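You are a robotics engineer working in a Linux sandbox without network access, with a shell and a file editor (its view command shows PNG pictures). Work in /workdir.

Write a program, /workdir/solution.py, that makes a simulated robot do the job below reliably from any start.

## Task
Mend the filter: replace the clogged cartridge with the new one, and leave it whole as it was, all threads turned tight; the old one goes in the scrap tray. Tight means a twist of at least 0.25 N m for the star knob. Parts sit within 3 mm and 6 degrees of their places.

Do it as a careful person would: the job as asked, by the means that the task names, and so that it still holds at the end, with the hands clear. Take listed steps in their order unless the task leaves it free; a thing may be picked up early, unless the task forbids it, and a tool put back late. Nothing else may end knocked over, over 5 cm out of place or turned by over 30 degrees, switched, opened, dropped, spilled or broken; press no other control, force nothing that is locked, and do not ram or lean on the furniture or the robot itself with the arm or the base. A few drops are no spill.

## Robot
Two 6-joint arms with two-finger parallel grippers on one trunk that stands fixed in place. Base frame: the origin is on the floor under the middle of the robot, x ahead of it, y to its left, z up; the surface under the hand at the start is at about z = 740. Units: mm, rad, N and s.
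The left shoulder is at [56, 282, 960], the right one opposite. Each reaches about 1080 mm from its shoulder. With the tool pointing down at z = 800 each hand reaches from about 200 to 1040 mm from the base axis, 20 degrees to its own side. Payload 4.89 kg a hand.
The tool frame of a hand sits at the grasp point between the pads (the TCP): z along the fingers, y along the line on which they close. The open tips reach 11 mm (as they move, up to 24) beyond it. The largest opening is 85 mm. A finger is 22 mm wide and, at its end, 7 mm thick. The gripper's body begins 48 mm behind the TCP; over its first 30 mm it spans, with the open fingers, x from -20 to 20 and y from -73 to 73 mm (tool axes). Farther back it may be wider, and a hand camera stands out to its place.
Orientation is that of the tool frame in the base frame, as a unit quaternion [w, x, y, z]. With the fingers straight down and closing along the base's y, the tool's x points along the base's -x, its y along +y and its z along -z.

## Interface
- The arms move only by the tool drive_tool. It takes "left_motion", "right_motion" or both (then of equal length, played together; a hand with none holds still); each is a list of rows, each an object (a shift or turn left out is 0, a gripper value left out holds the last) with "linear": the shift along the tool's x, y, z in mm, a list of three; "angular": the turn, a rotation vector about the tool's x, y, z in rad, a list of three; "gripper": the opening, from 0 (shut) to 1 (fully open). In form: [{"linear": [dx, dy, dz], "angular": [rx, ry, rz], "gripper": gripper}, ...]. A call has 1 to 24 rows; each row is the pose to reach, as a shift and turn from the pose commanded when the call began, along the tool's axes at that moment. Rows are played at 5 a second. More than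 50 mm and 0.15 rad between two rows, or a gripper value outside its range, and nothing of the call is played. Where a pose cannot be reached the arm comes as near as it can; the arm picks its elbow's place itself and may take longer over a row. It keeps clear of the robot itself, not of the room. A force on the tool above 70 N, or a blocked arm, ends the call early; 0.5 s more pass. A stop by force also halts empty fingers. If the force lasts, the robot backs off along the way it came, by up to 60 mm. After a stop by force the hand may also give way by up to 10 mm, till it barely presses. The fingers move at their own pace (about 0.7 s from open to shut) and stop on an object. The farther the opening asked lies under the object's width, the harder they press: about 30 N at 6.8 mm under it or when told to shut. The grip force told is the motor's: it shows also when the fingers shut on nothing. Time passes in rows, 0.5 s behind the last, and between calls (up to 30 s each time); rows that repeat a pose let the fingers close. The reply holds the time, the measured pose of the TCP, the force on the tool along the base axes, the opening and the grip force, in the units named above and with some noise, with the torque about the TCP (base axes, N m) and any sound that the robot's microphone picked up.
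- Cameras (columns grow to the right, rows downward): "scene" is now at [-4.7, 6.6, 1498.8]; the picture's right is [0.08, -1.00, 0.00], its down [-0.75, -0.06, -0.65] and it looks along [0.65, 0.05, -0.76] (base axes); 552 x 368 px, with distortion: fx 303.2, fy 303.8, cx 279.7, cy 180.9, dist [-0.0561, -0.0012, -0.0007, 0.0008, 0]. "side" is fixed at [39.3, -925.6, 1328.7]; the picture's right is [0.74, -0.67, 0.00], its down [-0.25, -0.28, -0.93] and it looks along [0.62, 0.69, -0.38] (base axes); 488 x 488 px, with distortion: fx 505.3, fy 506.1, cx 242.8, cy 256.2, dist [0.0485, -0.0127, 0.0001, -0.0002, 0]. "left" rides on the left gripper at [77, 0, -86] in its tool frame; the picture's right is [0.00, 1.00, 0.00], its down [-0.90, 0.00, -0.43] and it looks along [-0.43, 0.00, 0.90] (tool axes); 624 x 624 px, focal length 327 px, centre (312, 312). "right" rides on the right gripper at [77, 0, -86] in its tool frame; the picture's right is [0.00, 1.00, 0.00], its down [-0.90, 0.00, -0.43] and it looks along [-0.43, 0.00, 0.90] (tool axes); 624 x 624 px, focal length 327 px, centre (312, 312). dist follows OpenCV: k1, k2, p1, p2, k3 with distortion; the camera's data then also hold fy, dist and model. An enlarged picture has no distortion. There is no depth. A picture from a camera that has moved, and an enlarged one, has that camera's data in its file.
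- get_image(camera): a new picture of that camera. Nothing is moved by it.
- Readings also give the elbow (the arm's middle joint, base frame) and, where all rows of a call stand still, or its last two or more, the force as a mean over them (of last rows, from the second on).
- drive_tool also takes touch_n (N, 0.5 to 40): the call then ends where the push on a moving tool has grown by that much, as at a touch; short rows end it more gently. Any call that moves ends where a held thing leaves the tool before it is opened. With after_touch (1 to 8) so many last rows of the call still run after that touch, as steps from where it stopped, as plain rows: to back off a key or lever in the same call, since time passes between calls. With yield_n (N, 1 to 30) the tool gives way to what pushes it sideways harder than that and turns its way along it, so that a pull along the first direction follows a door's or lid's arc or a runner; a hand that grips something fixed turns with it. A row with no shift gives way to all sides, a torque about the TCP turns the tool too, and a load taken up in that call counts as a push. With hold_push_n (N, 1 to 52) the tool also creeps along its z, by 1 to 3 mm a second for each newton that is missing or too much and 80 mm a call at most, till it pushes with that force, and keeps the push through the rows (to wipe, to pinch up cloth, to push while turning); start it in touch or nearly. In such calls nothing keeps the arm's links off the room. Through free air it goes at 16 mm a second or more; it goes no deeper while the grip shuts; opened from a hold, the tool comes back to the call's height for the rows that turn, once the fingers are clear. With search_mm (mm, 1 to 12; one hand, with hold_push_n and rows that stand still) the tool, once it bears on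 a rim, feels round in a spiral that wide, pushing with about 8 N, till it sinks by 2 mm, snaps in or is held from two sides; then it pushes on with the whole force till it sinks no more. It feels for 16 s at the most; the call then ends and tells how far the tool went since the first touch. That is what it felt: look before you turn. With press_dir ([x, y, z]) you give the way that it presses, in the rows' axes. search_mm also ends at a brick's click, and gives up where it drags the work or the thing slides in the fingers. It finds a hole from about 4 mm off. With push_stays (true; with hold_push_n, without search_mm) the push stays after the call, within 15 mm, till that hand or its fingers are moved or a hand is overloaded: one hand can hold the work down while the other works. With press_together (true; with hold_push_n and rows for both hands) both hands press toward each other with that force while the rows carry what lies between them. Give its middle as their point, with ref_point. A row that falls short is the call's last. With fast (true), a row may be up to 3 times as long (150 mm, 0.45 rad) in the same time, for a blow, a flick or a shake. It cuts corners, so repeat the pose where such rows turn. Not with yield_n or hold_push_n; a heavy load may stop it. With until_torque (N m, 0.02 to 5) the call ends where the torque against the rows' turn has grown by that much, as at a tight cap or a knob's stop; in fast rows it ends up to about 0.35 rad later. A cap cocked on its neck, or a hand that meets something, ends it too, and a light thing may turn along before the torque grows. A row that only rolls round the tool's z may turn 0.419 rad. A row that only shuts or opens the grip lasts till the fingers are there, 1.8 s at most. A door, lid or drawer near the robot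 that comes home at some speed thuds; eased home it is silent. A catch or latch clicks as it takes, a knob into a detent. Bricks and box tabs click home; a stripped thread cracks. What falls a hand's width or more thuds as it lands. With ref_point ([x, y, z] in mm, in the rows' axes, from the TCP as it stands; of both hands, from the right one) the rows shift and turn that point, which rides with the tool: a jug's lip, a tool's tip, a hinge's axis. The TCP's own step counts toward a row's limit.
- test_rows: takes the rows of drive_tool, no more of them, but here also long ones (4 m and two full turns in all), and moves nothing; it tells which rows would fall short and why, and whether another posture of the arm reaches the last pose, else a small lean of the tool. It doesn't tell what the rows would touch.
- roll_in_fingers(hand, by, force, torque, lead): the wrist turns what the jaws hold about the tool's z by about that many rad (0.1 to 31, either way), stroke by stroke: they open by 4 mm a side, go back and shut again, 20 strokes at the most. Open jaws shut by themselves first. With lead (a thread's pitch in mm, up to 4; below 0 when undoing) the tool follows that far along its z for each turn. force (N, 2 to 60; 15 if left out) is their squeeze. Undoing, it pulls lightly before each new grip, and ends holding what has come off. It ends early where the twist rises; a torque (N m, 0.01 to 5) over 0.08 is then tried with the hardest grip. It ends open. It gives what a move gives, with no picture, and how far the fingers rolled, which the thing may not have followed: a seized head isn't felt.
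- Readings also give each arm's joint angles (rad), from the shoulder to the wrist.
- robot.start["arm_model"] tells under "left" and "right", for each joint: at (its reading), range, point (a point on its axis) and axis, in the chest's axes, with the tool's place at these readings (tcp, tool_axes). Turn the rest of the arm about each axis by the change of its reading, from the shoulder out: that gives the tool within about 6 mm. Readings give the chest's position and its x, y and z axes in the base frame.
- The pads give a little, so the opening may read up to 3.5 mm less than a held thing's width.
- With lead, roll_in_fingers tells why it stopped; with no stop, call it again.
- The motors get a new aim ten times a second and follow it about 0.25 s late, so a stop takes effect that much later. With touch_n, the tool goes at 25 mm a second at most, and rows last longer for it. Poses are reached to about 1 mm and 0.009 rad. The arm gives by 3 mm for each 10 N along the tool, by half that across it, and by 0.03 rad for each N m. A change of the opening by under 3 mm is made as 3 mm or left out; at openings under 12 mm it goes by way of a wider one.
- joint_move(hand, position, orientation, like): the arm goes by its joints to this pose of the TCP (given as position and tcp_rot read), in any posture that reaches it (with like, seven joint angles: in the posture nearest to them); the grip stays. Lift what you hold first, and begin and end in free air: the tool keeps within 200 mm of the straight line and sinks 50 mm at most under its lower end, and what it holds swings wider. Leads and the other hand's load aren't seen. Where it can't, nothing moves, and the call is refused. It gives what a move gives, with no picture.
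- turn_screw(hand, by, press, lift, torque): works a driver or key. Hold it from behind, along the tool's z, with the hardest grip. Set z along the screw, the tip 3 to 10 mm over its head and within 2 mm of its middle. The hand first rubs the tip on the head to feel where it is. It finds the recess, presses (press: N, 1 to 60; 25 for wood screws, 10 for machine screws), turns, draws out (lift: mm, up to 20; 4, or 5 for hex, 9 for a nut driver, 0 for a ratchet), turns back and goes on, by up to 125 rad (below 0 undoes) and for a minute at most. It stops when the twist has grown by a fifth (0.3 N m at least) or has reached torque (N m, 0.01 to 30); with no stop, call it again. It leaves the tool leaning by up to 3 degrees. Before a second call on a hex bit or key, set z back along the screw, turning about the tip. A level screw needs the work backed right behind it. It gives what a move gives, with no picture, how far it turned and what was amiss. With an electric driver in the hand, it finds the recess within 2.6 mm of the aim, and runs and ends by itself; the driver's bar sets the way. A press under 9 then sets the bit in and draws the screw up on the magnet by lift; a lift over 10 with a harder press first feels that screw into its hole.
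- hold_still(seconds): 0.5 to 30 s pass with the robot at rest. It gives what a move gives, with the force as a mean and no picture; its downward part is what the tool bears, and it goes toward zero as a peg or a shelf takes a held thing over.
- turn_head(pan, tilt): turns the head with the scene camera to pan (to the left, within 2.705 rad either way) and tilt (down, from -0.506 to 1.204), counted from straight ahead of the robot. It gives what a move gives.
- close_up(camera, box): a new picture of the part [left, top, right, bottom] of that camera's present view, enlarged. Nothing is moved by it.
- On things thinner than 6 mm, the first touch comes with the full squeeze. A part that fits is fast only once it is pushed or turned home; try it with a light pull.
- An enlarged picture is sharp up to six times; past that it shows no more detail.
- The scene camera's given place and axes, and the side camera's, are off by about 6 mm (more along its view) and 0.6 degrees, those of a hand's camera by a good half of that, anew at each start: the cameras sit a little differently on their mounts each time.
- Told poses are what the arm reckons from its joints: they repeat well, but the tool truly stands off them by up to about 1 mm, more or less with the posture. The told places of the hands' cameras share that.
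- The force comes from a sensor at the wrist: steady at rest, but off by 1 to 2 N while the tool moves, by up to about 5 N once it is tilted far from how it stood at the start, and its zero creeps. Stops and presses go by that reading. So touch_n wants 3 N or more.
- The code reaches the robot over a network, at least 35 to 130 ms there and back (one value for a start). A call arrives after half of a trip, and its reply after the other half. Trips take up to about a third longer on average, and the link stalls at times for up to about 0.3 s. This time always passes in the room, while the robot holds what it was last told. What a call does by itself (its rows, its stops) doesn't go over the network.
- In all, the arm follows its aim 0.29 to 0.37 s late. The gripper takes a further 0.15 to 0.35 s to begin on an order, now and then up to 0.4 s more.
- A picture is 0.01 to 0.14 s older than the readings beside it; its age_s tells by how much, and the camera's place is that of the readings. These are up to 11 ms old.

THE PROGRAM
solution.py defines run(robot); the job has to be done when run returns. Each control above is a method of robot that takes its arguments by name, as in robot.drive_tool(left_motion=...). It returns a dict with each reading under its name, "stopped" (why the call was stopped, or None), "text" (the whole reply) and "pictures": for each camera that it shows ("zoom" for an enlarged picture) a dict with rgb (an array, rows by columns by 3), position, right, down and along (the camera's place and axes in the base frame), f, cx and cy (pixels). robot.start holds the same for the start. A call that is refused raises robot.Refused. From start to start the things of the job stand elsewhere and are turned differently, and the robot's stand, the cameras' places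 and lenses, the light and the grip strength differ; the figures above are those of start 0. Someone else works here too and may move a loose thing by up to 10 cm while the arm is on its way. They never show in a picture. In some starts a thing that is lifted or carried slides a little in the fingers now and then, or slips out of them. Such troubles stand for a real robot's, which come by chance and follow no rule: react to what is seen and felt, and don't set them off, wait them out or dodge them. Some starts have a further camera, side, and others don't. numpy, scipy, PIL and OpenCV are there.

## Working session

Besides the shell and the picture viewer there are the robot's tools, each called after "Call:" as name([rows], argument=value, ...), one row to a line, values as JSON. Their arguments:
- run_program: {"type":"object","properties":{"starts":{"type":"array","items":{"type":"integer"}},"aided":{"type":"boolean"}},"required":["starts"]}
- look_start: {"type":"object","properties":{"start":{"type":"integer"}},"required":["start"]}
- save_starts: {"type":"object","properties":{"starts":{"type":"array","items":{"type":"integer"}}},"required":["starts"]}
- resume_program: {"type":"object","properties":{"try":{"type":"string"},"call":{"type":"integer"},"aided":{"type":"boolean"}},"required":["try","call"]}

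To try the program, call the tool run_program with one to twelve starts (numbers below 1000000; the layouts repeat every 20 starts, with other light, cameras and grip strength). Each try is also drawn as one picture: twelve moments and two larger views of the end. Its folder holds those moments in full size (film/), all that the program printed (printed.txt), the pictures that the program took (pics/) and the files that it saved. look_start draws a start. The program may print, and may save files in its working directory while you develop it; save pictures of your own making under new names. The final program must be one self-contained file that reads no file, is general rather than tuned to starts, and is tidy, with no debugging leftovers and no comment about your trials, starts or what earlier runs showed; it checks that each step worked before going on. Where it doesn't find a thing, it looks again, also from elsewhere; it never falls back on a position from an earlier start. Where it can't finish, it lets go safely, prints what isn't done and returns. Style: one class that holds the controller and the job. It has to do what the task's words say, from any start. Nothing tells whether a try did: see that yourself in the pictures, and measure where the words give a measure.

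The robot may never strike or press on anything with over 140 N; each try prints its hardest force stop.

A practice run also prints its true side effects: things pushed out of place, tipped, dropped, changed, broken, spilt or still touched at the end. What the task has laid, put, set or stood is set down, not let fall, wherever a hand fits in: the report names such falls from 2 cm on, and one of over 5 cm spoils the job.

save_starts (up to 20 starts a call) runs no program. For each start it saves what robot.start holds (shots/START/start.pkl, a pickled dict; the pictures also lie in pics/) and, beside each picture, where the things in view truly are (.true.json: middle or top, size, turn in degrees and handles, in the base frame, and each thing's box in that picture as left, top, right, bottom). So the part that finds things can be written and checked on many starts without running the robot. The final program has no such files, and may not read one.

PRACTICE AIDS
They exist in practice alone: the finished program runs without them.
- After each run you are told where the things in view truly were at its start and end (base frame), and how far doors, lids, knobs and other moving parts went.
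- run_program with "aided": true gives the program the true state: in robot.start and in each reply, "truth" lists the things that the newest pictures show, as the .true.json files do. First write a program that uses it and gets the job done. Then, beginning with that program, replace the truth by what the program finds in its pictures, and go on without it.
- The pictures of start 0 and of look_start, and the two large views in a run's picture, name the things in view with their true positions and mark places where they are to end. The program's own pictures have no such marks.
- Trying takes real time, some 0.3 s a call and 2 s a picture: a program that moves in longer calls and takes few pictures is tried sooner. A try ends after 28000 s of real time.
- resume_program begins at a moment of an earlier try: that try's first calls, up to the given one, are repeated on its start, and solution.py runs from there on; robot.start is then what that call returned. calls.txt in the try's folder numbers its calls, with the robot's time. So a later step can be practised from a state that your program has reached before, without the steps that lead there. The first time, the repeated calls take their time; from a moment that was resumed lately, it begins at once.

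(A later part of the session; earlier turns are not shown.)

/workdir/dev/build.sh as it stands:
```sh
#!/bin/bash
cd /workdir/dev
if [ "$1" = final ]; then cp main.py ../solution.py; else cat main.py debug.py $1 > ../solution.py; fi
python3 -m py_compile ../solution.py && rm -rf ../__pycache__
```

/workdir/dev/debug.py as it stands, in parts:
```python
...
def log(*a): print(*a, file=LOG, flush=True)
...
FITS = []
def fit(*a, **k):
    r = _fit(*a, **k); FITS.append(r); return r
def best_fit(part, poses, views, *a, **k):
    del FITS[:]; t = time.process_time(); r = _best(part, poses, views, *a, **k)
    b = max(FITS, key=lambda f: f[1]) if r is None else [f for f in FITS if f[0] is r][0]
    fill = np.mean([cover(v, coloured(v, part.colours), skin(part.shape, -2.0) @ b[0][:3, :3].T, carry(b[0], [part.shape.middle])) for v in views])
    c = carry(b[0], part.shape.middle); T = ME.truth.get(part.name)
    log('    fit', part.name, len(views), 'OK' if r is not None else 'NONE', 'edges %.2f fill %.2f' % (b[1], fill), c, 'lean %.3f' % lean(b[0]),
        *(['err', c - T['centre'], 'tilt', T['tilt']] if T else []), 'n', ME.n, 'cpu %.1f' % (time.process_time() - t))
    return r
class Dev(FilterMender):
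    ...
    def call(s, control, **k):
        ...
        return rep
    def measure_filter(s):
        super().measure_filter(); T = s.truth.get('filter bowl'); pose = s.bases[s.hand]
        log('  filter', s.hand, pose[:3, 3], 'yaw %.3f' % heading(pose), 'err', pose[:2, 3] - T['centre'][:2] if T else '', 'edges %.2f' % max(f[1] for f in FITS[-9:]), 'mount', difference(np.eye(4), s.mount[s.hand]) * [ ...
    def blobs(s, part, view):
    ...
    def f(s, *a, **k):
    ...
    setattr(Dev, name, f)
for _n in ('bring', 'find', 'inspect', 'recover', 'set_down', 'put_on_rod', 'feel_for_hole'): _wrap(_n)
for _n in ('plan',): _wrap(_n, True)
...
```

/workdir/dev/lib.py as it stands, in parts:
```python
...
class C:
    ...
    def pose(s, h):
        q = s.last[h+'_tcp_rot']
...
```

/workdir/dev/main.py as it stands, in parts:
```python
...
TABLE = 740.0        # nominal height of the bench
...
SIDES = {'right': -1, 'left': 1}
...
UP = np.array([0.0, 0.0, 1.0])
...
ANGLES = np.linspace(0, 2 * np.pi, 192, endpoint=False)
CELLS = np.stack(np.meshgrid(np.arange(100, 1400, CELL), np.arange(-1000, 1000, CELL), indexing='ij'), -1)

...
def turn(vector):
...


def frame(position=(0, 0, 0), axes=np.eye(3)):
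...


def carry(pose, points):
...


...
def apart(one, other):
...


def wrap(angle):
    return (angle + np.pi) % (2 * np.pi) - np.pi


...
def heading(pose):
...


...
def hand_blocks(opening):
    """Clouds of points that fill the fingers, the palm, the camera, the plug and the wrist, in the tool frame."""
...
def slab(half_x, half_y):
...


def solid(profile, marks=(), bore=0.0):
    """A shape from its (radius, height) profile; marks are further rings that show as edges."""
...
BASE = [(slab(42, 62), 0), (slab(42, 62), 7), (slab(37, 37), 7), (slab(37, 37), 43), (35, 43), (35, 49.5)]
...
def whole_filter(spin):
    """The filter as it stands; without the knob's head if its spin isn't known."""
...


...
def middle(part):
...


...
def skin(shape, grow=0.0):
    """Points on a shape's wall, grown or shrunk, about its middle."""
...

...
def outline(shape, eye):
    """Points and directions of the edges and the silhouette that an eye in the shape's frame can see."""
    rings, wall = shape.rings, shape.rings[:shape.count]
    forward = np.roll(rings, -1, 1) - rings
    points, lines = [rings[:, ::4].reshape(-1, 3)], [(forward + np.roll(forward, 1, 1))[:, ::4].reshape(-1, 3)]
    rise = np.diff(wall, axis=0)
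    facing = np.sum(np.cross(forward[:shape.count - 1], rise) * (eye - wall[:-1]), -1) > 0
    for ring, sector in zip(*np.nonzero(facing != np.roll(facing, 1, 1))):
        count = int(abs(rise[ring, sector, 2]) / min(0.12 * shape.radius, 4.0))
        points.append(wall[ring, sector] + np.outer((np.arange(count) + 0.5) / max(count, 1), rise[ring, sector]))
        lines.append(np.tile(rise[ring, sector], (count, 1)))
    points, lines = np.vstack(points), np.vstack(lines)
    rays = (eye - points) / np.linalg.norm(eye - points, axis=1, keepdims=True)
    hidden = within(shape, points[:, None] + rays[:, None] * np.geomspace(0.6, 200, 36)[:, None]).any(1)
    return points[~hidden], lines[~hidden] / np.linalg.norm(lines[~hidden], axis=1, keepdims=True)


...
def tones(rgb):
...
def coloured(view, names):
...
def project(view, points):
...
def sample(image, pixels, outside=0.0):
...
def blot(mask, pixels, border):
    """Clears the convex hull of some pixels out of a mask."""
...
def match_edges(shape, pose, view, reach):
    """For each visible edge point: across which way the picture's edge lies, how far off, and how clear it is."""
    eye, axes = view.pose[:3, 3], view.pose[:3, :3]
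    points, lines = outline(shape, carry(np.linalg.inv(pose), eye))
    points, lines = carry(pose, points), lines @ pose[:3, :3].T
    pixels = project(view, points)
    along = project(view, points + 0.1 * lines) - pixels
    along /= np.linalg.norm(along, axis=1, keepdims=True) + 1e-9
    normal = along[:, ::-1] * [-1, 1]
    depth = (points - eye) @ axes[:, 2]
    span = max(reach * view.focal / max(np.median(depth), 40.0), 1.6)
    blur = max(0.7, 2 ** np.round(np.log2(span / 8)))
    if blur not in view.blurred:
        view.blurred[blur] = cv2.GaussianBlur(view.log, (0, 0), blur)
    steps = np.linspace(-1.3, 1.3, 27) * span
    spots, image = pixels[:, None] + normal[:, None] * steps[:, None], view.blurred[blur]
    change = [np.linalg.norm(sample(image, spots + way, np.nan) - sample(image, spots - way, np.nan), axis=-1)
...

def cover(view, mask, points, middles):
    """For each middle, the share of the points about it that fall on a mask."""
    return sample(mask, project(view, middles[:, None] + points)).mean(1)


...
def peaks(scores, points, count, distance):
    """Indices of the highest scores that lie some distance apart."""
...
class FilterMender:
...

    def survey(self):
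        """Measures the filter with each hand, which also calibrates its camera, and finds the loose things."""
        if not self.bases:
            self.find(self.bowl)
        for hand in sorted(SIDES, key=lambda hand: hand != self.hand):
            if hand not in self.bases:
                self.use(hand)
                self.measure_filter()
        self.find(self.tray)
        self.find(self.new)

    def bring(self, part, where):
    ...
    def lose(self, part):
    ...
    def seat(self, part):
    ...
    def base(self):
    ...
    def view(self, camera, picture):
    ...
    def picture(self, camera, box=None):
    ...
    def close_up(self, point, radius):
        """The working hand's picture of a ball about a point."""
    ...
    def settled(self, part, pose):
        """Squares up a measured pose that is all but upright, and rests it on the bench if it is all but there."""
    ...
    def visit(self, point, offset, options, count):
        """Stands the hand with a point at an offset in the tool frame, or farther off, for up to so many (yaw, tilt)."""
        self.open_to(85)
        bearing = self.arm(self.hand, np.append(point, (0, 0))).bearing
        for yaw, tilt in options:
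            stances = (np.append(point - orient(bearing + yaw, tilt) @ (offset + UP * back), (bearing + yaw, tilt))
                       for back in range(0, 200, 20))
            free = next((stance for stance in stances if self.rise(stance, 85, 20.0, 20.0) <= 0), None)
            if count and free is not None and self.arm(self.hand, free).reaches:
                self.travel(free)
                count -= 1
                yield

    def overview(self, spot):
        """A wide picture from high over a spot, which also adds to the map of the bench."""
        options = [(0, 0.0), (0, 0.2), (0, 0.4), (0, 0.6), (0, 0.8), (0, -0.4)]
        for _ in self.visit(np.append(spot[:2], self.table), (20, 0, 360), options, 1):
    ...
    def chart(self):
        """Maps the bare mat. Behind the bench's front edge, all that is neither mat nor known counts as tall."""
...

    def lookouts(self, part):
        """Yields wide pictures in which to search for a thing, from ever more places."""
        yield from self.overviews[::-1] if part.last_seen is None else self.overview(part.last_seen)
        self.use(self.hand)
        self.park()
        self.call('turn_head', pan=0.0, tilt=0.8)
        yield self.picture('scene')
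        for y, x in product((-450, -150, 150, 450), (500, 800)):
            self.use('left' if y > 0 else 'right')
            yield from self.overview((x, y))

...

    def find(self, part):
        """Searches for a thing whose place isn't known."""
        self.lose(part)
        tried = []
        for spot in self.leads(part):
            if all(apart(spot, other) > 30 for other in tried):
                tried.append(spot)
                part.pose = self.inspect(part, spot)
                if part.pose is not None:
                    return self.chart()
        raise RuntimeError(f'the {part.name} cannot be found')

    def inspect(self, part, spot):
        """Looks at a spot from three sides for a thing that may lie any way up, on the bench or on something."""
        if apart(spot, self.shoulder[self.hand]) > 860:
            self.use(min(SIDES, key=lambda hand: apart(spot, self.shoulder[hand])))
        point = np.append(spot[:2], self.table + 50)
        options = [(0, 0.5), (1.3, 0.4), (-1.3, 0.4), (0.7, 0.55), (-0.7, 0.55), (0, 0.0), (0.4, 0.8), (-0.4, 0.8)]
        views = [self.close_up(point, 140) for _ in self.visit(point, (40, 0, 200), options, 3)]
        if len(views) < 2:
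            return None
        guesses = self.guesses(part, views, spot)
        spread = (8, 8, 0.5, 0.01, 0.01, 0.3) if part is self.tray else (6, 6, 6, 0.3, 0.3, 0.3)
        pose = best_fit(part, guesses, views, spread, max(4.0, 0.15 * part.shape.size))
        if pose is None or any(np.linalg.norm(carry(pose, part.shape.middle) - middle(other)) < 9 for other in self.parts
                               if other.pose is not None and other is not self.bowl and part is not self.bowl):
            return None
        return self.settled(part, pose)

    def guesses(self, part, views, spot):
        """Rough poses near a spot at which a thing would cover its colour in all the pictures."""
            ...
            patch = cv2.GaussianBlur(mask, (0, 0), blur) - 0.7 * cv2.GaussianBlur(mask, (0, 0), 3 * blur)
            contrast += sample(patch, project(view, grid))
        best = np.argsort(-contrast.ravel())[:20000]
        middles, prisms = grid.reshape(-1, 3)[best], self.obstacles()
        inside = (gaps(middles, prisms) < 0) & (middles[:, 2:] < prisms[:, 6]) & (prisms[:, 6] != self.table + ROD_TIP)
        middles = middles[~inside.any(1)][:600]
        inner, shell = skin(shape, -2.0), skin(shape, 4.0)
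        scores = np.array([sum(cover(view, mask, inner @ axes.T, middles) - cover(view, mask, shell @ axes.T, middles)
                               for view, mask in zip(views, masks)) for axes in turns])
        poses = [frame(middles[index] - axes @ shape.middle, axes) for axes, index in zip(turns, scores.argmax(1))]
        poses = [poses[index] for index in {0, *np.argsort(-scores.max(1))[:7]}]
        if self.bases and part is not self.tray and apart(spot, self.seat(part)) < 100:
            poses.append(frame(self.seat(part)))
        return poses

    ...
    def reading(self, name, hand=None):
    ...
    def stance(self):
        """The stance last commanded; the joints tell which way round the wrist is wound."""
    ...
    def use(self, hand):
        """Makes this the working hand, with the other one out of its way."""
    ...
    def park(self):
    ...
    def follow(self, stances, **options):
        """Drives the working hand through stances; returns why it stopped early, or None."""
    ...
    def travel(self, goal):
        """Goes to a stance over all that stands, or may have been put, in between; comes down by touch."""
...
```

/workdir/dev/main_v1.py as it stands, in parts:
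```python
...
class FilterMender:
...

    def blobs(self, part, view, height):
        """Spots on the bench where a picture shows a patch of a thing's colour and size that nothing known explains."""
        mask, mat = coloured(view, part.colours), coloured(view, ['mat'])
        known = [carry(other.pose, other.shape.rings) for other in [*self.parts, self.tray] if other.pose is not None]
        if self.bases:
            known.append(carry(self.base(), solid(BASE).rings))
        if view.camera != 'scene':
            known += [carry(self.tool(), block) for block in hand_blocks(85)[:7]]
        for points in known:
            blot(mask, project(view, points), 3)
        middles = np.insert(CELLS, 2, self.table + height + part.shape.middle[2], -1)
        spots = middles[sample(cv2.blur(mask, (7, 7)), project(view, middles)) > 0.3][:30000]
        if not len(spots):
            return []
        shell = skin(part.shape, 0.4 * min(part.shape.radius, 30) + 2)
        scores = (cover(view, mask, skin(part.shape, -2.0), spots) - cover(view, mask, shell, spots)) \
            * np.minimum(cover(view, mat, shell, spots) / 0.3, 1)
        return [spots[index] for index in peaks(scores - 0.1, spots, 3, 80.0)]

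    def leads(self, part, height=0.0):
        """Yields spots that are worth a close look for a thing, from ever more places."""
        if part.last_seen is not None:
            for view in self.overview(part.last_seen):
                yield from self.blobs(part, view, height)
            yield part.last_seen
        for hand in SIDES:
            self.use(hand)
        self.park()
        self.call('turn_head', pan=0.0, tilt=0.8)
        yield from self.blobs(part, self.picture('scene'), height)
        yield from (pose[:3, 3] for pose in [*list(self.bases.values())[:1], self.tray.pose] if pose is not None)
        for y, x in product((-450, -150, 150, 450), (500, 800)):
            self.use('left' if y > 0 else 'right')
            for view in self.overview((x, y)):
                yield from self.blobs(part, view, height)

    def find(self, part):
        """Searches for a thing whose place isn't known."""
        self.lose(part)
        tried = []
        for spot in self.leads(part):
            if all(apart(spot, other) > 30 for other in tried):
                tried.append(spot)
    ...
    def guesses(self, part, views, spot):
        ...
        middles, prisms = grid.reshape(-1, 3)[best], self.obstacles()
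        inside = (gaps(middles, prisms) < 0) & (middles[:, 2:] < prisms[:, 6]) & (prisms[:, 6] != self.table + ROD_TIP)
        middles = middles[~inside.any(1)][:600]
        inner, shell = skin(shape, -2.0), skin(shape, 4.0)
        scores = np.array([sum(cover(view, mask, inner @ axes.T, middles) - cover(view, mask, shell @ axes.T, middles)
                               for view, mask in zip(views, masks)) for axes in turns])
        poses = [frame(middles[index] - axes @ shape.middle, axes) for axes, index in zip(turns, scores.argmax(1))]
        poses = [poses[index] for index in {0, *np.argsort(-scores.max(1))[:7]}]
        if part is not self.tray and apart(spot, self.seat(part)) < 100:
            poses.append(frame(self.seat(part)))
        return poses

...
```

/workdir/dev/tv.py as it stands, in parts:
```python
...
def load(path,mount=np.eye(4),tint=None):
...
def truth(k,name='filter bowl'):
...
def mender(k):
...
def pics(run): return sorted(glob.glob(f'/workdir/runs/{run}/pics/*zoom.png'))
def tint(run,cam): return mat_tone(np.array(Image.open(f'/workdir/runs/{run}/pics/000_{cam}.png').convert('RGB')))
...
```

View /workdir/pics/m.png

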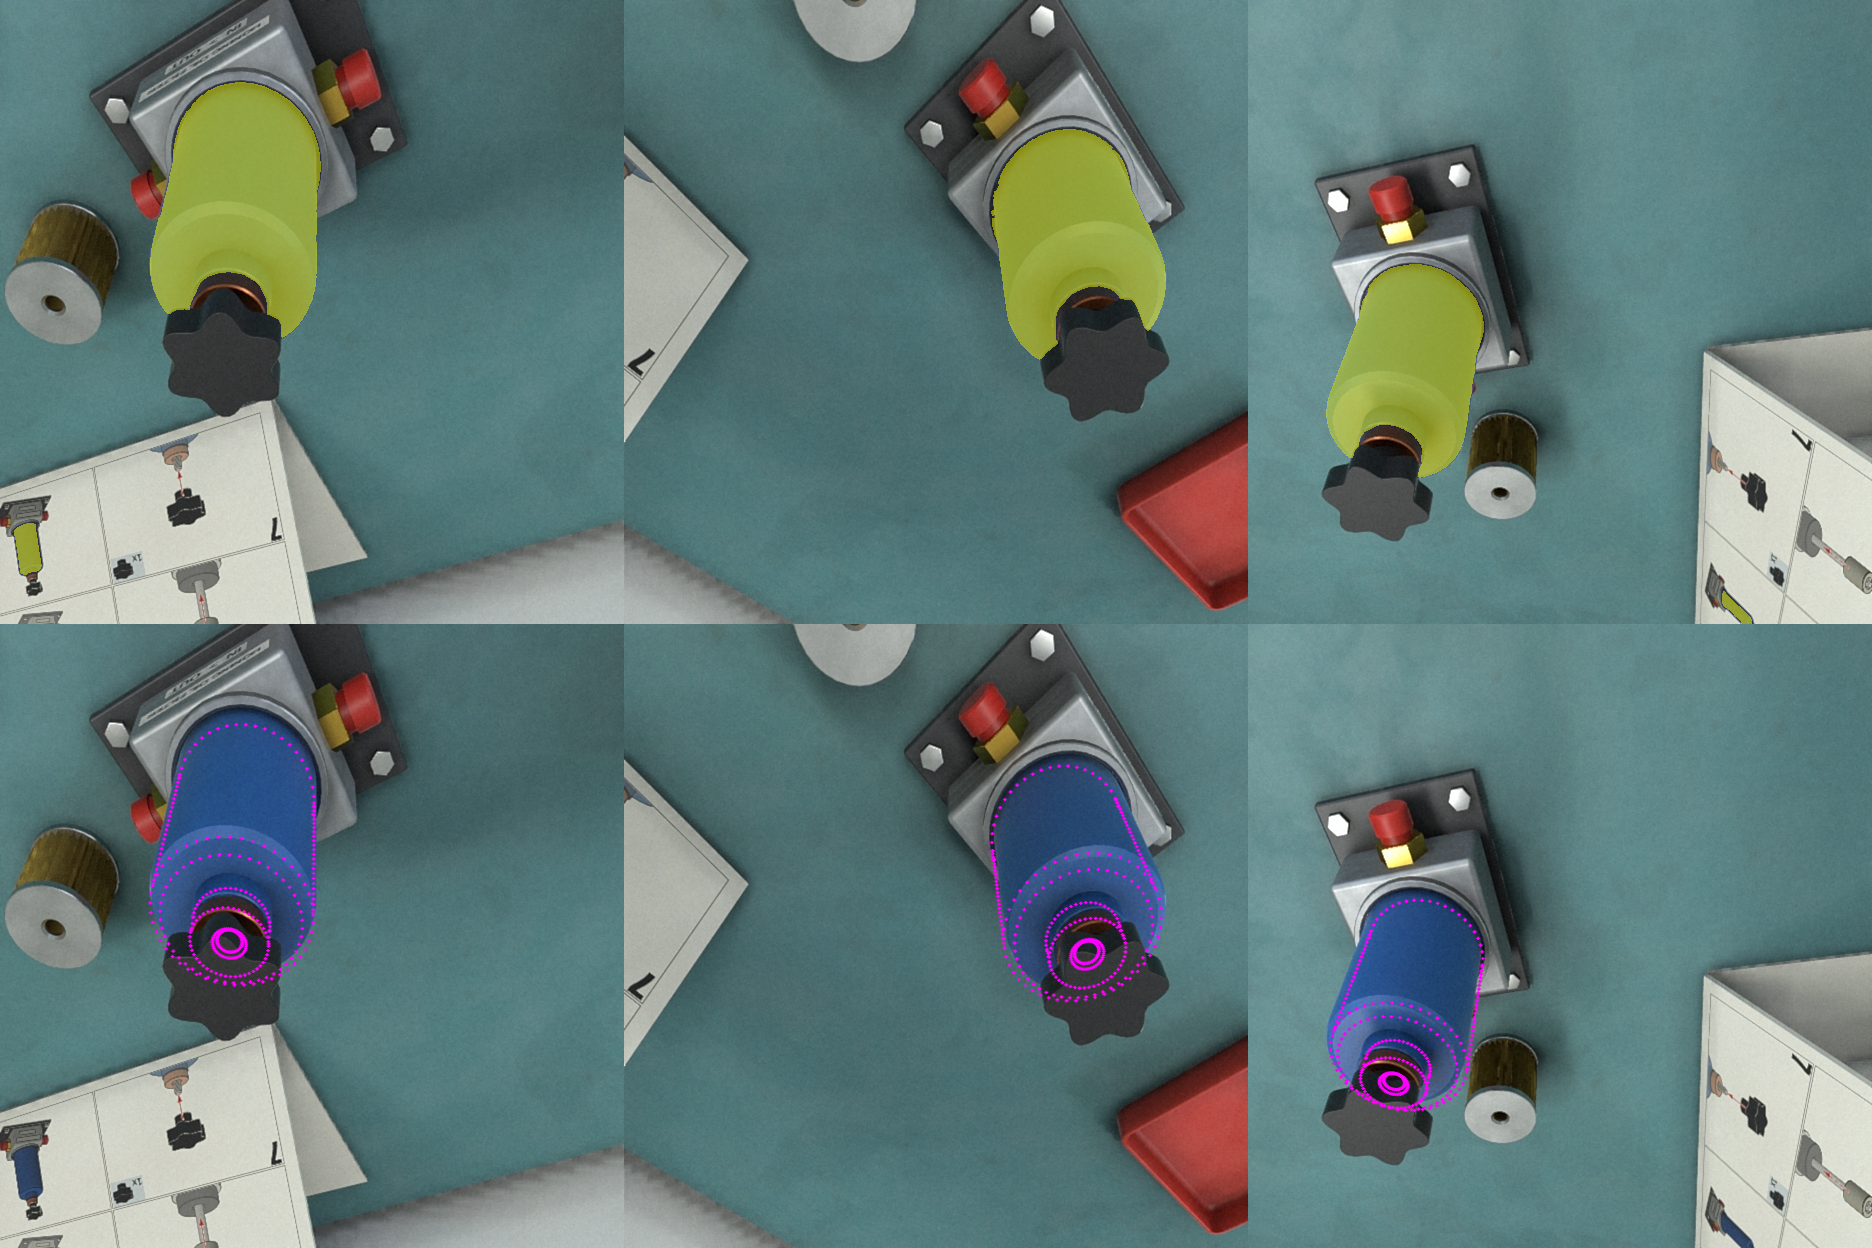

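```bash
cd /workdir/dev; cat > ed.py <<'E'
import re
class Ed:
    def __init__(s,f='/workdir/dev/main.py'): s.f=f; s.s=open(f).read()
    def rep(s,a,b,n=1):
        assert s.s.count(a)==n,(a,s.s.count(a)); s.s=s.s.replace(a,b)
    def method(s,name,text):
        m=re.search(r'    def %s\(self.*?(?=\n    def |\n    # |\n\ndef run)'%name,s.s,re.S); assert m,name
        s.s=s.s[:m.start()]+text.strip('\n')+'\n'+s.s[m.end():] if text else s.s[:m.start()]+s.s[m.end()+1:]
    def func(s,name,text):
        m=re.search(r'^def %s\(.*?(?=\n\n\n)'%name,s.s,re.S|re.M); assert m,name
        s.s=s.s[:m.start()]+text.strip('\n')+s.s[m.end():] if text else s.s[:m.start()]+s.s[m.end()+3:]
    def save(s): open(s.f,'w').write(s.s)
E
python3 - <<'E'
from ed import *
e=Ed()
e.method('blobs','''
    def blobs(self, part, view, height):
        """(Score, spot) where a picture shows a patch of a thing's colour and size that nothing known explains."""
        unknown = np.ones(view.log.shape[:2], np.float32)
        known = [carry(other.pose, other.shape.rings) for other in [*self.parts, self.tray] if other.pose is not None]
        if self.bases:
            known.append(carry(self.base(), solid(BASE + [(35, 50)], [(slab(12, 64), 37)]).rings))
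        if view.camera in SIDES:
            known += [carry(view.told @ np.linalg.inv(self.lens[view.camera]), block) for block in hand_blocks(85)[:7]]
        for points in known:
            blot(unknown, project(view, points), 3)
        mask, around = coloured(view, part.colours) * unknown, np.maximum(coloured(view, ['mat']), 0.8 * (1 - unknown))
        middles = np.insert(CELLS, 2, self.table + height + part.shape.middle[2], -1)
        spots = middles[sample(cv2.blur(mask, (7, 7)), project(view, middles)) > 0.2][:30000]
        if not len(spots):
            return []
        ray = unit(spots - view.pose[:3, 3])
        across = unit(np.cross(ray, view.pose[:3, 0]))
        circle = np.cos(ANGLES[::8, None]) * across[:, None] + np.sin(ANGLES[::8, None]) * np.cross(ray, across)[:, None]
        size = part.shape.size
        scores = cover(view, mask, 0.48 * size * circle, spots) * cover(view, around, (1.1 * size + 6) * circle, spots)
        return [(scores[index], spots[index]) for index in peaks(scores - 0.2, spots, 3, 80.0)]
''')
e.rep('''def wrap(angle):''','''def unit(vectors):
    return vectors / (np.linalg.norm(vectors, axis=-1, keepdims=True) + 1e-9)


def wrap(angle):''')
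e.rep("rays = (eye - points) / np.linalg.norm(eye - points, axis=1, keepdims=True)","rays = unit(eye - points)")
e.rep("lines[~hidden] / np.linalg.norm(lines[~hidden], axis=1, keepdims=True)","unit(lines[~hidden])")
e.rep('''    along = project(view, points + 0.1 * lines) - pixels
    along /= np.linalg.norm(along, axis=1, keepdims=True) + 1e-9
    normal = along[:, ::-1] * [-1, 1]''','''    along = unit(project(view, points + 0.1 * lines) - pixels)
    normal = along[:, ::-1] * [-1, 1]''')
e.rep("solid(BASE + [(35, 50)], [","solid(BASE, [")
e.save()
E
cat > t11.py <<'E'
from tv import *
for k in (1,2,3,5,7,9,10,12,13,16,18,19):
    m=mender(k); R=f'016_start{k}'; F=pics(R); c=truth(k); n=truth(k,'new cartridge'); t=truth(k,'scrap')
    def lab(r,p): return ' '.join('%s%.2f'%('*' if apart(s,p)<45 else '',a) for a,s in r).ljust(17)
    V=[]
    for i in (0,1,7):
        v=load(F[i]); 
        v.camera='scene' if i==0 else ('left' if (c[1]<0)==(i==1) else 'right')
        v.tone=tones(v.rgb)-m.tint[v.camera]; V.append(v)
    V=m.overviews+V
    print(k,'bowl',' | '.join(lab(m.blobs(m.bowl,v,44),c) for v in V))
    m.bases={'left':frame((*c[:2],740))}; m.hand='left'
    for p in [*m.stack,m.old]: p.pose=frame(m.seat(p))
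    print(k,'tray',' | '.join(lab(m.blobs(m.tray,v,0),t) for v in V))
    m.tray.pose=frame((*t[:2],740))
    print(k,'new ',' | '.join(lab(m.blobs(m.new,v,0),n) for v in V))
E
python3 t11.py | sort -k2,2 -s
```

```text
1 bowl                   |                   | *0.60 0.36 0.29   | *0.71             | *0.69            
2 bowl *0.38             |                   | *0.58 0.32 0.28   | *0.66             | *0.67            
3 bowl *0.50             | *0.61 0.32        | 0.68 *0.38        | *0.69             | *0.25            
5 bowl *0.39 0.21        | *0.44             | *0.45 0.29 0.21   | *0.64             | *0.57            
7 bowl *0.59             | *0.74 0.29        | *0.71 0.33        | *0.51             | *0.33            
9 bowl *0.73 0.26        | *0.63 0.28        | *0.67 0.32 0.23   | *0.41             | *0.29            
10 bowl *0.69             | *0.62 0.23        | *0.72 0.41        | *0.37             | *0.39            
12 bowl *0.69             | *0.64 0.27        | *0.68 0.41        | *0.38             | *0.63            
13 bowl *0.44             |                   | *0.51 0.27        | *0.69             | *0.43            
16 bowl *0.67             | *0.64 0.26        | *0.52 0.23        | *0.72             | *0.60            
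18 bowl *0.53             | *0.58             | *0.57 0.37 0.22   | *0.70             | *0.34            
19 bowl *0.36             | *0.64             | *0.68 0.35        | *0.67             | *0.29            
1 new  *1.00 0.59 0.52   | *1.00 0.58 0.45   | *0.51 0.40 0.39   | *1.00 0.62 0.53   | *1.00 0.62 0.59  
2 new  0.58 0.55 0.44    | 0.61 0.57 0.55    | 0.46 0.38 0.37    | *1.00 0.67 0.64   | *0.97 0.62 0.59  
3 new  *1.00 0.87 0.73   | *1.00 0.72 0.51   | *0.96 0.59 0.43   | 0.64 0.58 0.53    | 0.62 0.61 0.57   
5 new  0.57 0.57 0.54    | *0.95 0.61 0.49   | 0.49 0.43 0.40    | *1.00 0.58 0.55   | *1.00 0.62 0.59  
7 new  *1.00 0.62 0.53   | *1.00 0.57 0.54   | *0.96 0.57 0.44   | *1.00 0.62 0.62   | *0.71 0.62 0.60  
9 new  *1.00 0.77 0.67   | *0.95 0.64 0.54   | *0.98 0.44 0.42   | *1.00 0.60 0.58   | *1.00 0.68 0.58  
10 new  *1.00 0.62 0.56   | *0.88 0.67 0.55   | *0.97 0.56 0.53   | *1.00 0.65 0.60   | *1.00 0.62 0.60  
12 new  *1.00 0.58 0.53   | *0.90 0.69 0.64   | *1.00 0.58 0.54   | 0.59 0.58 0.57    | 0.68 0.47        
13 new  *0.71 0.61 0.58   | *0.77 0.62 0.45   | *0.56 0.43 0.42   | *0.81 0.60 0.53   | *0.80 0.64 0.60  
16 new  *1.00 0.65 0.60   | 0.74 0.68 0.64    | *0.95 0.45 0.40   | *1.00 0.60 0.58   | *1.00 0.63 0.62  
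18 new  *0.89 0.72 0.61   | *0.91 0.74 0.74   | *0.78 0.43 0.40   | *0.97 0.61 0.61   | *0.96 0.60 0.54  
19 new  *0.98 0.60 0.54   | *1.00 0.74 0.70   | *0.91 0.44 0.43   | *1.00 0.65 0.64   | *1.00 0.62 0.62  
1 tray *0.67 0.26 0.25   | *0.97 0.43 0.26   | *0.80 0.41 0.35   | *1.00 0.51 0.38   | *0.79 0.25 0.23  
2 tray *0.95 0.32 0.32   | *1.00 0.42 0.29   | *0.76 0.39 0.35   | *0.75             | *1.00 0.46 0.22  
3 tray *0.66 0.34 0.20   | *0.92 0.41 0.32   | *0.84 0.42 0.33   | *1.00 0.47 0.38   | *0.83 0.27 0.24  
5 tray *0.58 0.29 0.26   | *0.98 0.35 0.31   | *0.82 0.38 0.35   | *0.75             | *1.00 0.36 0.32  
7 tray                   | *1.00 0.38 0.27   | *0.85 0.38 0.32   | *0.74             | *1.00 0.49 0.23  
9 tray *0.23             | *1.00 0.50 0.38   | *0.89 0.38 0.36   | *0.65             | *1.00 0.53 0.23  
10 tray 0.26              | *1.00 0.49 0.25   | *0.85 0.43 0.34   | *0.98 0.51 0.37   | *0.75 0.22 0.21  
12 tray *0.25             | *1.00 0.46 0.36   | *0.87 0.41 0.32   | *0.98 0.43 0.35   |                  
13 tray *0.73 0.27 0.26   | *0.96 0.45 0.32   | *0.80 0.40 0.35   | *1.00 0.53 0.38   | *0.79 0.26 0.25  
16 tray 0.23              | *1.00 0.48 0.26   | *0.80 0.37 0.33   | *0.75             | *1.00 0.51 0.21  
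18 tray *0.83 0.28 0.25   | *1.00 0.49 0.25   | *0.81 0.39 0.32   | *0.60             | *1.00 0.42 0.22  
19 tray 0.43 0.23         | *0.96 0.46 0.26   | *0.83 0.40 0.34   | *1.00 0.51 0.38   | *0.85 0.27       
```

```bash
cd /workdir/dev; python3 - <<'E'
from ed import *
e=Ed()
e.rep('''"""(Score, spot) where a picture shows a patch of a thing's colour and size that nothing known explains."""''',
      '''"""Rows of (x, y, z, score) where a picture shows a patch of a thing's colour and size that isn't yet known."""''')
e.rep('''        if not len(spots):
            return []
''','''        if not len(spots):
            return np.zeros((0, 4))
''')
e.rep("        return [(scores[index], spots[index]) for index in peaks(scores - 0.2, spots, 3, 80.0)]\n","        return np.column_stack([spots, scores])\n")
e.method('lookouts','')
e.method('leads','''
    def leads(self, part, height=0.0):
        """Yields spots that are worth a close look for a thing, the likeliest first, from ever more places."""
        def likeliest(views, hunches, count):
            signs = np.vstack([self.blobs(part, view, height) for view in views]
                              + [np.append(spot, 0.7) for spot in hunches] + [np.zeros(4)])
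            return signs[peaks(signs[:, 3] - 0.2, signs[:, :2], count, 70.0), :3]

        if part.last_seen is None:
            yield from likeliest(self.overviews, [], 1)
        else:
            yield from likeliest(self.overview(part.last_seen), [part.last_seen], 2)
        self.use(self.hand)
        self.park()
        self.call('turn_head', pan=0.0, tilt=0.8)
        holders = [pose[:3, 3] for pose in (*self.bases.values(), self.tray.pose) if pose is not None]
        yield from likeliest([self.picture('scene')], [] if part.last_seen is None else holders, 3)
        sweep = []
        for y, x in product((-450, -150, 150, 450), (450, 750)):
            self.use('left' if y > 0 else 'right')
            sweep += self.overview((x, y))
        yield from likeliest(sweep, [], 6)
''')
e.method('find','''
    def find(self, part):
        """Searches for a thing whose place isn't known."""
        self.lose(part)
        for spot in self.leads(part):
            part.pose = self.identify(part, self.views_of(spot), spot)
            if part.pose is not None:
                return self.chart()
        raise RuntimeError(f'the {part.name} cannot be found')

    def views_of(self, spot):
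        """Pictures of what lies round a spot, from up to three sides."""
        if apart(spot, self.shoulder[self.hand]) > 860:
            self.use(min(SIDES, key=lambda hand: apart(spot, self.shoulder[hand])))
        point = np.append(spot[:2], self.table + 50)
        options = [(0, 0.5), (1.3, 0.4), (-1.3, 0.4), (0.7, 0.55), (-0.7, 0.55), (0, 0.0), (0.4, 0.8), (-0.4, 0.8)]
        return [self.close_up(point, 140) for _ in self.visit(point, (40, 0, 200), options, 3)]
''')
e.rep('''    def inspect(self, part, spot):''','''    def identify(self, part, views, spot):''')
e.method('identify','''
    def identify(self, part, views, spot):
        """The pose of a thing that lies near a spot any way up, on the bench or on something; None if it isn't there."""
        if len(views) < 2:
            return None
        spread = (8, 8, 0.5, 0.01, 0.01, 0.3) if part is self.tray else (6, 6, 6, 0.3, 0.3, 0.3)
        pose = best_fit(part, self.guesses(part, views, spot), views, spread, max(4.0, 0.15 * part.shape.size))
        if pose is None or any(np.linalg.norm(carry(pose, part.shape.middle) - middle(other)) < 9 for other in self.parts
                               if other.pose is not None and self.bowl not in (part, other)):
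            return None
        return self.settled(part, pose)
''')
e.rep("if other.pose is not None and self.bowl not in (part, other)):","if other.pose is not None and other is not self.bowl and part is not self.bowl):")
e.rep('''for view, mask in zip(views, masks)) for axes in turns])
''','''for view, mask in zip(views, masks)) for axes in turns])
        lowest = np.array([((shape.rings - shape.middle) @ axes[2]).min() for axes in turns])
        scores += 0.2 * (abs(middles[:, 2] + lowest[:, None] - self.table) < step)
''')
e.rep("if self.bases and part is not self.tray and apart","if part is not self.tray and apart")
e.method('survey','''
    def survey(self):
        """Measures the filter with each hand, which also calibrates its camera, and finds the loose things."""
        base = self.base() if self.bases else self.locate_filter()
        for hand in sorted(SIDES, key=lambda hand: hand != self.hand):
            if hand not in self.bases:
                self.use(hand)
                self.measure_filter(base)
        self.find(self.tray)
        self.find(self.new)
''')
e.method('measure_filter','''
    def locate_filter(self):
        """The rough pose of the filter, which is told by its blue bowl."""
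        bowl = self.bowl
        for spot in self.leads(bowl, bowl.seat):
            self.overview(spot)
            views = self.views_of(spot)
            if len(views) < 2:
                continue
            middles = np.insert(CELLS[np.linalg.norm(CELLS - spot[:2], axis=-1) < 100], 2, spot[2], -1)
            scores = sum(cover(view, coloured(view, bowl.colours), skin(bowl.shape, -2.0), middles) for view in views)
            foot = np.append(middles[scores.argmax(), :2], TABLE)
            pose, edges, _ = fit_filter([(frame(foot, turn(UP * yaw)), None) for yaw in ANGLES[:96:8]], views)
            pose, edges, _ = fit_filter([(pose, spin) for spin in SPINS], views)
            if edges > 0.35:
                return frame(np.append(pose[:2, 3], TABLE), turn(UP * heading(pose)))
        raise RuntimeError('the filter cannot be found')

    def measure_filter(self, rough):
        """Fits the whole filter, and with it the place of this hand's camera, in close views from several sides."""
        self.stand_filter(rough)
        self.overview(rough[:2, 3])
        above = [(0, 0.0), (1.5, 0.0), (-1.5, 0.0), (0.9, 0.3), (-0.9, 0.3), (0, 0.3), (0.5, 0.6), (-0.5, 0.6)]
        aside = [(0.5, 0.6), (-0.5, 0.6), (0, 0.6), (0, 0.8)]
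        try:
            views = [self.close_up(carry(rough, UP * 92), 105)
                     for offset, options, count in (((0, 0, 45), above, 3), ((-35, 0, 60), aside, 2))
                     for _ in self.visit(carry(rough, UP * 184), offset, options, count)]
        finally:
            del self.bases[self.hand]
        pose, edges, mount = fit_filter([(rough, spin) for spin in SPINS], views) if len(views) > 2 else (None, 0, None)
        if edges < 0.42:
            raise RuntimeError('the filter cannot be made out')
        self.mount[self.hand] = self.mount[self.hand] @ mount
        self.stand_filter(pose)

    def stand_filter(self, pose):
        self.bases[self.hand] = frame(pose[:3, 3], turn(UP * heading(pose)))
        self.table = pose[2, 3]
        for part in [*self.stack, self.old]:
            part.pose = frame(self.seat(part))
        self.chart()
''')
e.rep('''def cover(view, mask''','''def fit_filter(guesses, views):
    """The best fit of the whole filter, and of the camera's place, from some (pose, spin of the knob)."""
    return max((fit(whole_filter(spin), pose, views, (6, 6, 0.7, 0.002, 0.002, 0.2), 9.0,
                    camera_spread=(4, 4, 4, 0.007, 0.007, 0.007)) for pose, spin in guesses), key=lambda result: result[1])


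def cover(view, mask''')
e.rep("CELLS = np.stack","SPINS = np.arange(8) * np.pi / 24\nCELLS = np.stack")
e.save()
d=Ed('debug.py')
d.rep('''    def measure_filter(s):
        super().measure_filter();''','''    def locate_filter(s):
        r = super().locate_filter(); log('  rough', r[:2, 3], heading(r), 'edges %.2f' % max(f[1] for f in FITS[-8:]), 'n', s.n); return r
    def measure_filter(s, r):
        super().measure_filter(r);''')
d.rep("FITS[-9:]","FITS[-8:]")
import re
d.s=re.sub(r"    def blobs\(s.*?return r\n","",d.s,flags=re.S)
d.rep("'inspect'","'views_of'")
d.save()
E
./build.sh
```

```text
(no output)
```

Call:
run_program(starts=[9], aided=true)

```text
start 9: the program ran to its end; ended at 121 s after 58 calls; force stops 0; side effects: none; picture: runs/018_start9/film.png
truly, at the start (base frame, mm): new cartridge middle [651.0, -167.0, 769.0], turned 59.0 degrees; filter bowl middle [640.0, -50.0, 837.0], turned -90.0 degrees; sealing collar middle [640.0, -50.0, 894.0], turned -90.0 degrees; star knob middle [640.0, -50.0, 911.0], turned -90.0 degrees; scrap top [670.0, 230.0, 744.0], turned -90.0 degrees; leaflet middle [872.0, -338.0, 873.0], turned -93.0 degrees; scrap tray middle [670.0, 230.0, 755.0], turned -90.0 degrees
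truly, at the end (base frame, mm): new cartridge middle [651.0, -167.0, 769.0], turned 59.0 degrees; filter bowl middle [640.0, -50.0, 837.0], turned -90.0 degrees; sealing collar middle [640.0, -50.0, 894.0], turned -90.0 degrees; star knob middle [640.0, -50.0, 911.0], turned -90.0 degrees; scrap top [670.0, 230.0, 744.0], turned -90.0 degrees; scrap tray middle [670.0, 230.0, 755.0], turned -90.0 degrees
Stopped: the arm fell short. Not done: find the filter, the tray and the new cartridge; take off the star knob; take off the sealing collar; take off the filter bowl; take off the spacer sleeve; take off the swarf magnet; put the clogged cartridge in the scrap tray; fit the new cartridge; fit the swarf magnet; fit the spacer sleeve; fit the filter bowl; fit the sealing collar; fit the star knob.
```

```bash
cd /workdir; cat > dev/lg.sh <<'E'
#!/bin/bash
# lg.sh start [lines]
d=$(ls -d /workdir/runs/*_start$1 | tail -1); sed 's/np.float64//g; s/array//g; s/  */ /g' $d/log.txt | cut -c1-${3:-190} | head -${2:-150}
E
chmod +x dev/lg.sh; dev/lg.sh 9
```

```text
 views_of [648. -44. 837.] t 2.9 n 2 right
 FAIL views_of the arm fell short n 8
 recover t 15.6 n 8 right
 views_of [648. -44. 837.] t 19.0 n 10 right
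 FAIL views_of the arm fell short n 16
 recover t 32.0 n 16 right
 views_of [648. -44. 837.] t 35.4 n 18 right
 FAIL views_of the arm fell short n 24
 recover t 48.2 n 24 right
 views_of [648. -44. 837.] t 51.6 n 26 right
 FAIL views_of the arm fell short n 32
 recover t 64.3 n 32 right
 views_of [648. -44. 837.] t 67.8 n 34 right
 FAIL views_of the arm fell short n 40
 recover t 80.7 n 40 right
 views_of [648. -44. 837.] t 84.1 n 42 right
 FAIL views_of the arm fell short n 48
 recover t 96.9 n 48 right
 views_of [648. -44. 837.] t 100.4 n 50 right
 FAIL views_of the arm fell short n 56
 recover t 113.6 n 56 right
END t 120.5 calls 58 cpu 3
```

```bash
cd /workdir; ls runs/018_start9; head -c 3000 runs/018_start9/calls.txt; cd dev; python3 - <<'E'
from ed import *
d=Ed('debug.py')
d.rep("    def locate_filter(s):","""    def follow(s, stances, **k):
        a = s.stance(); r = super().follow(stances, **k)
        if r == 'the arm fell short':
            log('   SHORT', s.hand, a, '->', np.array(stances[-1]), 'at', s.stance(), 'joints', s.reading('joint angles'), 'top', max(x[2] for x in stances), s.readings['text'][-300:].replace('\\n', ';'))
        return r
    def locate_filter(s):""")
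d.save()
E
cat > x_survey.py <<'E'
def experiment(m):
    m.survey()
E
./build.sh x_survey.py
```

```text
calls.txt
film
film.png
log.txt
map.png
pics
printed.txt
solution.py
1 2.9 s drive_tool
2 3.0 s close_up
3 5.1 s drive_tool
4 5.2 s close_up
5 8.8 s drive_tool
6 8.9 s close_up
7 14.1 s drive_tool
8 15.6 s drive_tool
9 19.0 s drive_tool
10 19.1 s close_up
11 21.2 s drive_tool
12 21.4 s close_up
13 24.9 s drive_tool
14 25.1 s close_up
15 30.3 s drive_tool
16 32.0 s drive_tool
17 35.4 s drive_tool
18 35.6 s close_up
19 37.6 s drive_tool
20 37.8 s close_up
21 41.4 s drive_tool
22 41.5 s close_up
23 46.7 s drive_tool
24 48.2 s drive_tool
25 51.6 s drive_tool
26 51.8 s close_up
27 53.6 s drive_tool
28 53.7 s close_up
29 57.4 s drive_tool
30 57.6 s close_up
31 62.8 s drive_tool
32 64.3 s drive_tool
33 67.8 s drive_tool
34 67.9 s close_up
35 69.9 s drive_tool
36 70.0 s close_up
37 73.6 s drive_tool
38 73.7 s close_up
39 78.9 s drive_tool
40 80.7 s drive_tool
41 84.1 s drive_tool
42 84.3 s close_up
43 86.4 s drive_tool
44 86.5 s close_up
45 90.0 s drive_tool
46 90.2 s close_up
47 95.4 s drive_tool
48 96.9 s drive_tool
49 100.4 s drive_tool
50 100.5 s close_up
51 102.9 s drive_tool
52 103.0 s close_up
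53 106.6 s drive_tool
54 106.7 s close_up
55 111.9 s drive_tool
56 113.6 s drive_tool
57 118.8 s drive_tool
58 120.5 s drive_tool
```

Call:
run_program(starts=[9], aided=true)

```text
start 9: the program ran to its end; ended at 16 s after 8 calls; force stops 0; side effects: none; picture: runs/019_start9/film.png
truly, at the start (base frame, mm): new cartridge middle [651.0, -167.0, 769.0], turned 59.0 degrees; filter bowl middle [640.0, -50.0, 837.0], turned -90.0 degrees; sealing collar middle [640.0, -50.0, 894.0], turned -90.0 degrees; star knob middle [640.0, -50.0, 911.0], turned -90.0 degrees; scrap top [670.0, 230.0, 744.0], turned -90.0 degrees; leaflet middle [872.0, -338.0, 873.0], turned -93.0 degrees; scrap tray middle [670.0, 230.0, 755.0], turned -90.0 degrees
truly, at the end (base frame, mm): new cartridge middle [651.0, -167.0, 769.0], turned 59.0 degrees; filter bowl middle [640.0, -50.0, 837.0], turned -90.0 degrees; sealing collar middle [640.0, -50.0, 894.0], turned -90.0 degrees; star knob middle [640.0, -50.0, 911.0], turned -90.0 degrees; scrap top [670.0, 230.0, 744.0], turned -90.0 degrees; scrap tray middle [670.0, 230.0, 755.0], turned -90.0 degrees
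EXC RuntimeError('the arm fell short')
```

```bash
cd /workdir; dev/lg.sh 9 3 800
```

```text
 views_of [648. -44. 837.] t 3.2 n 2 right
 SHORT right [ 655.54 -115.77 1063.48 1.68 0.4 ] -> [ 609.2 7.41 1045.05 -0.92 0.4 ] at [ 611.6 2. 1047.7 -0.81 0.4 ] joints [0.593, 0.471, 0.0, 1.292, 1.833, 1.965, 1.391] top 1063.2042013150735 ched as far as the arm can: row 5 (row 5: the arm would meet the other arm; short by 6.0 mm and 0.122 rad);right joints allow a turn about the tool's z of: [1.571, -4.363];chest position: [-0.0, 0.0, 959.9];chest axes: [[1.0, 0.0, 0.0], [0.0, 1.0, 0.0], [0.0, 0.0, 1.0]];head pan, tilt: [0.134, 0.84]
 FAIL views_of the arm fell short n 8
```

```bash
cd /workdir/dev; python3 - <<'E'
from ed import *
e=Ed()
e.rep('''        base = self.base() if self.bases else self.locate_filter()
''','''        self.use(self.hand)
        base = self.base() if self.bases else self.locate_filter()
''')
e.rep('''        self.use(self.hand)
        self.park()
        self.call('turn_head\'''','''        self.park()
        self.call('turn_head\'''')
e.rep('''                self.travel(free)
                count -= 1
                yield
''','''                try:
                    self.travel(free)
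                except RuntimeError:
                    continue
                count -= 1
                yield
''')
e.save()
E
./build.sh
```

```text
(no output)
```

Call:
run_program(starts=[9], aided=true)

```text
start 9: the program ran to its end; ended at 909 s after 376 calls; force stops 0; side effects: none; picture: runs/020_start9/film.png
truly, at the start (base frame, mm): new cartridge middle [651.0, -167.0, 769.0], turned 59.0 degrees; filter bowl middle [640.0, -50.0, 837.0], turned -90.0 degrees; sealing collar middle [640.0, -50.0, 894.0], turned -90.0 degrees; star knob middle [640.0, -50.0, 911.0], turned -90.0 degrees; scrap top [670.0, 230.0, 744.0], turned -90.0 degrees; leaflet middle [872.0, -338.0, 873.0], turned -93.0 degrees; scrap tray middle [670.0, 230.0, 755.0], turned -90.0 degrees
truly, at the end (base frame, mm): new cartridge middle [641.0, -50.0, 813.0], turned 91.0 degrees; swarf magnet middle [641.0, -50.0, 848.0], turned -82.0 degrees; spacer sleeve middle [645.0, -217.0, 749.0], turned -111.0 degrees; filter bowl middle [517.0, -200.0, 793.0], turned -105.0 degrees; sealing collar middle [517.0, 72.0, 744.0], turned -85.0 degrees; star knob middle [485.0, -57.0, 753.0], turned -28.0 degrees; clogged cartridge middle [673.0, 229.0, 773.0], turned -94.0 degrees; scrap top [670.0, 230.0, 744.0], turned -90.0 degrees
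Stopped: the spacer sleeve cannot be brought over the rod. Not done: fit the spacer sleeve; fit the filter bowl; fit the sealing collar; fit the star knob.
```

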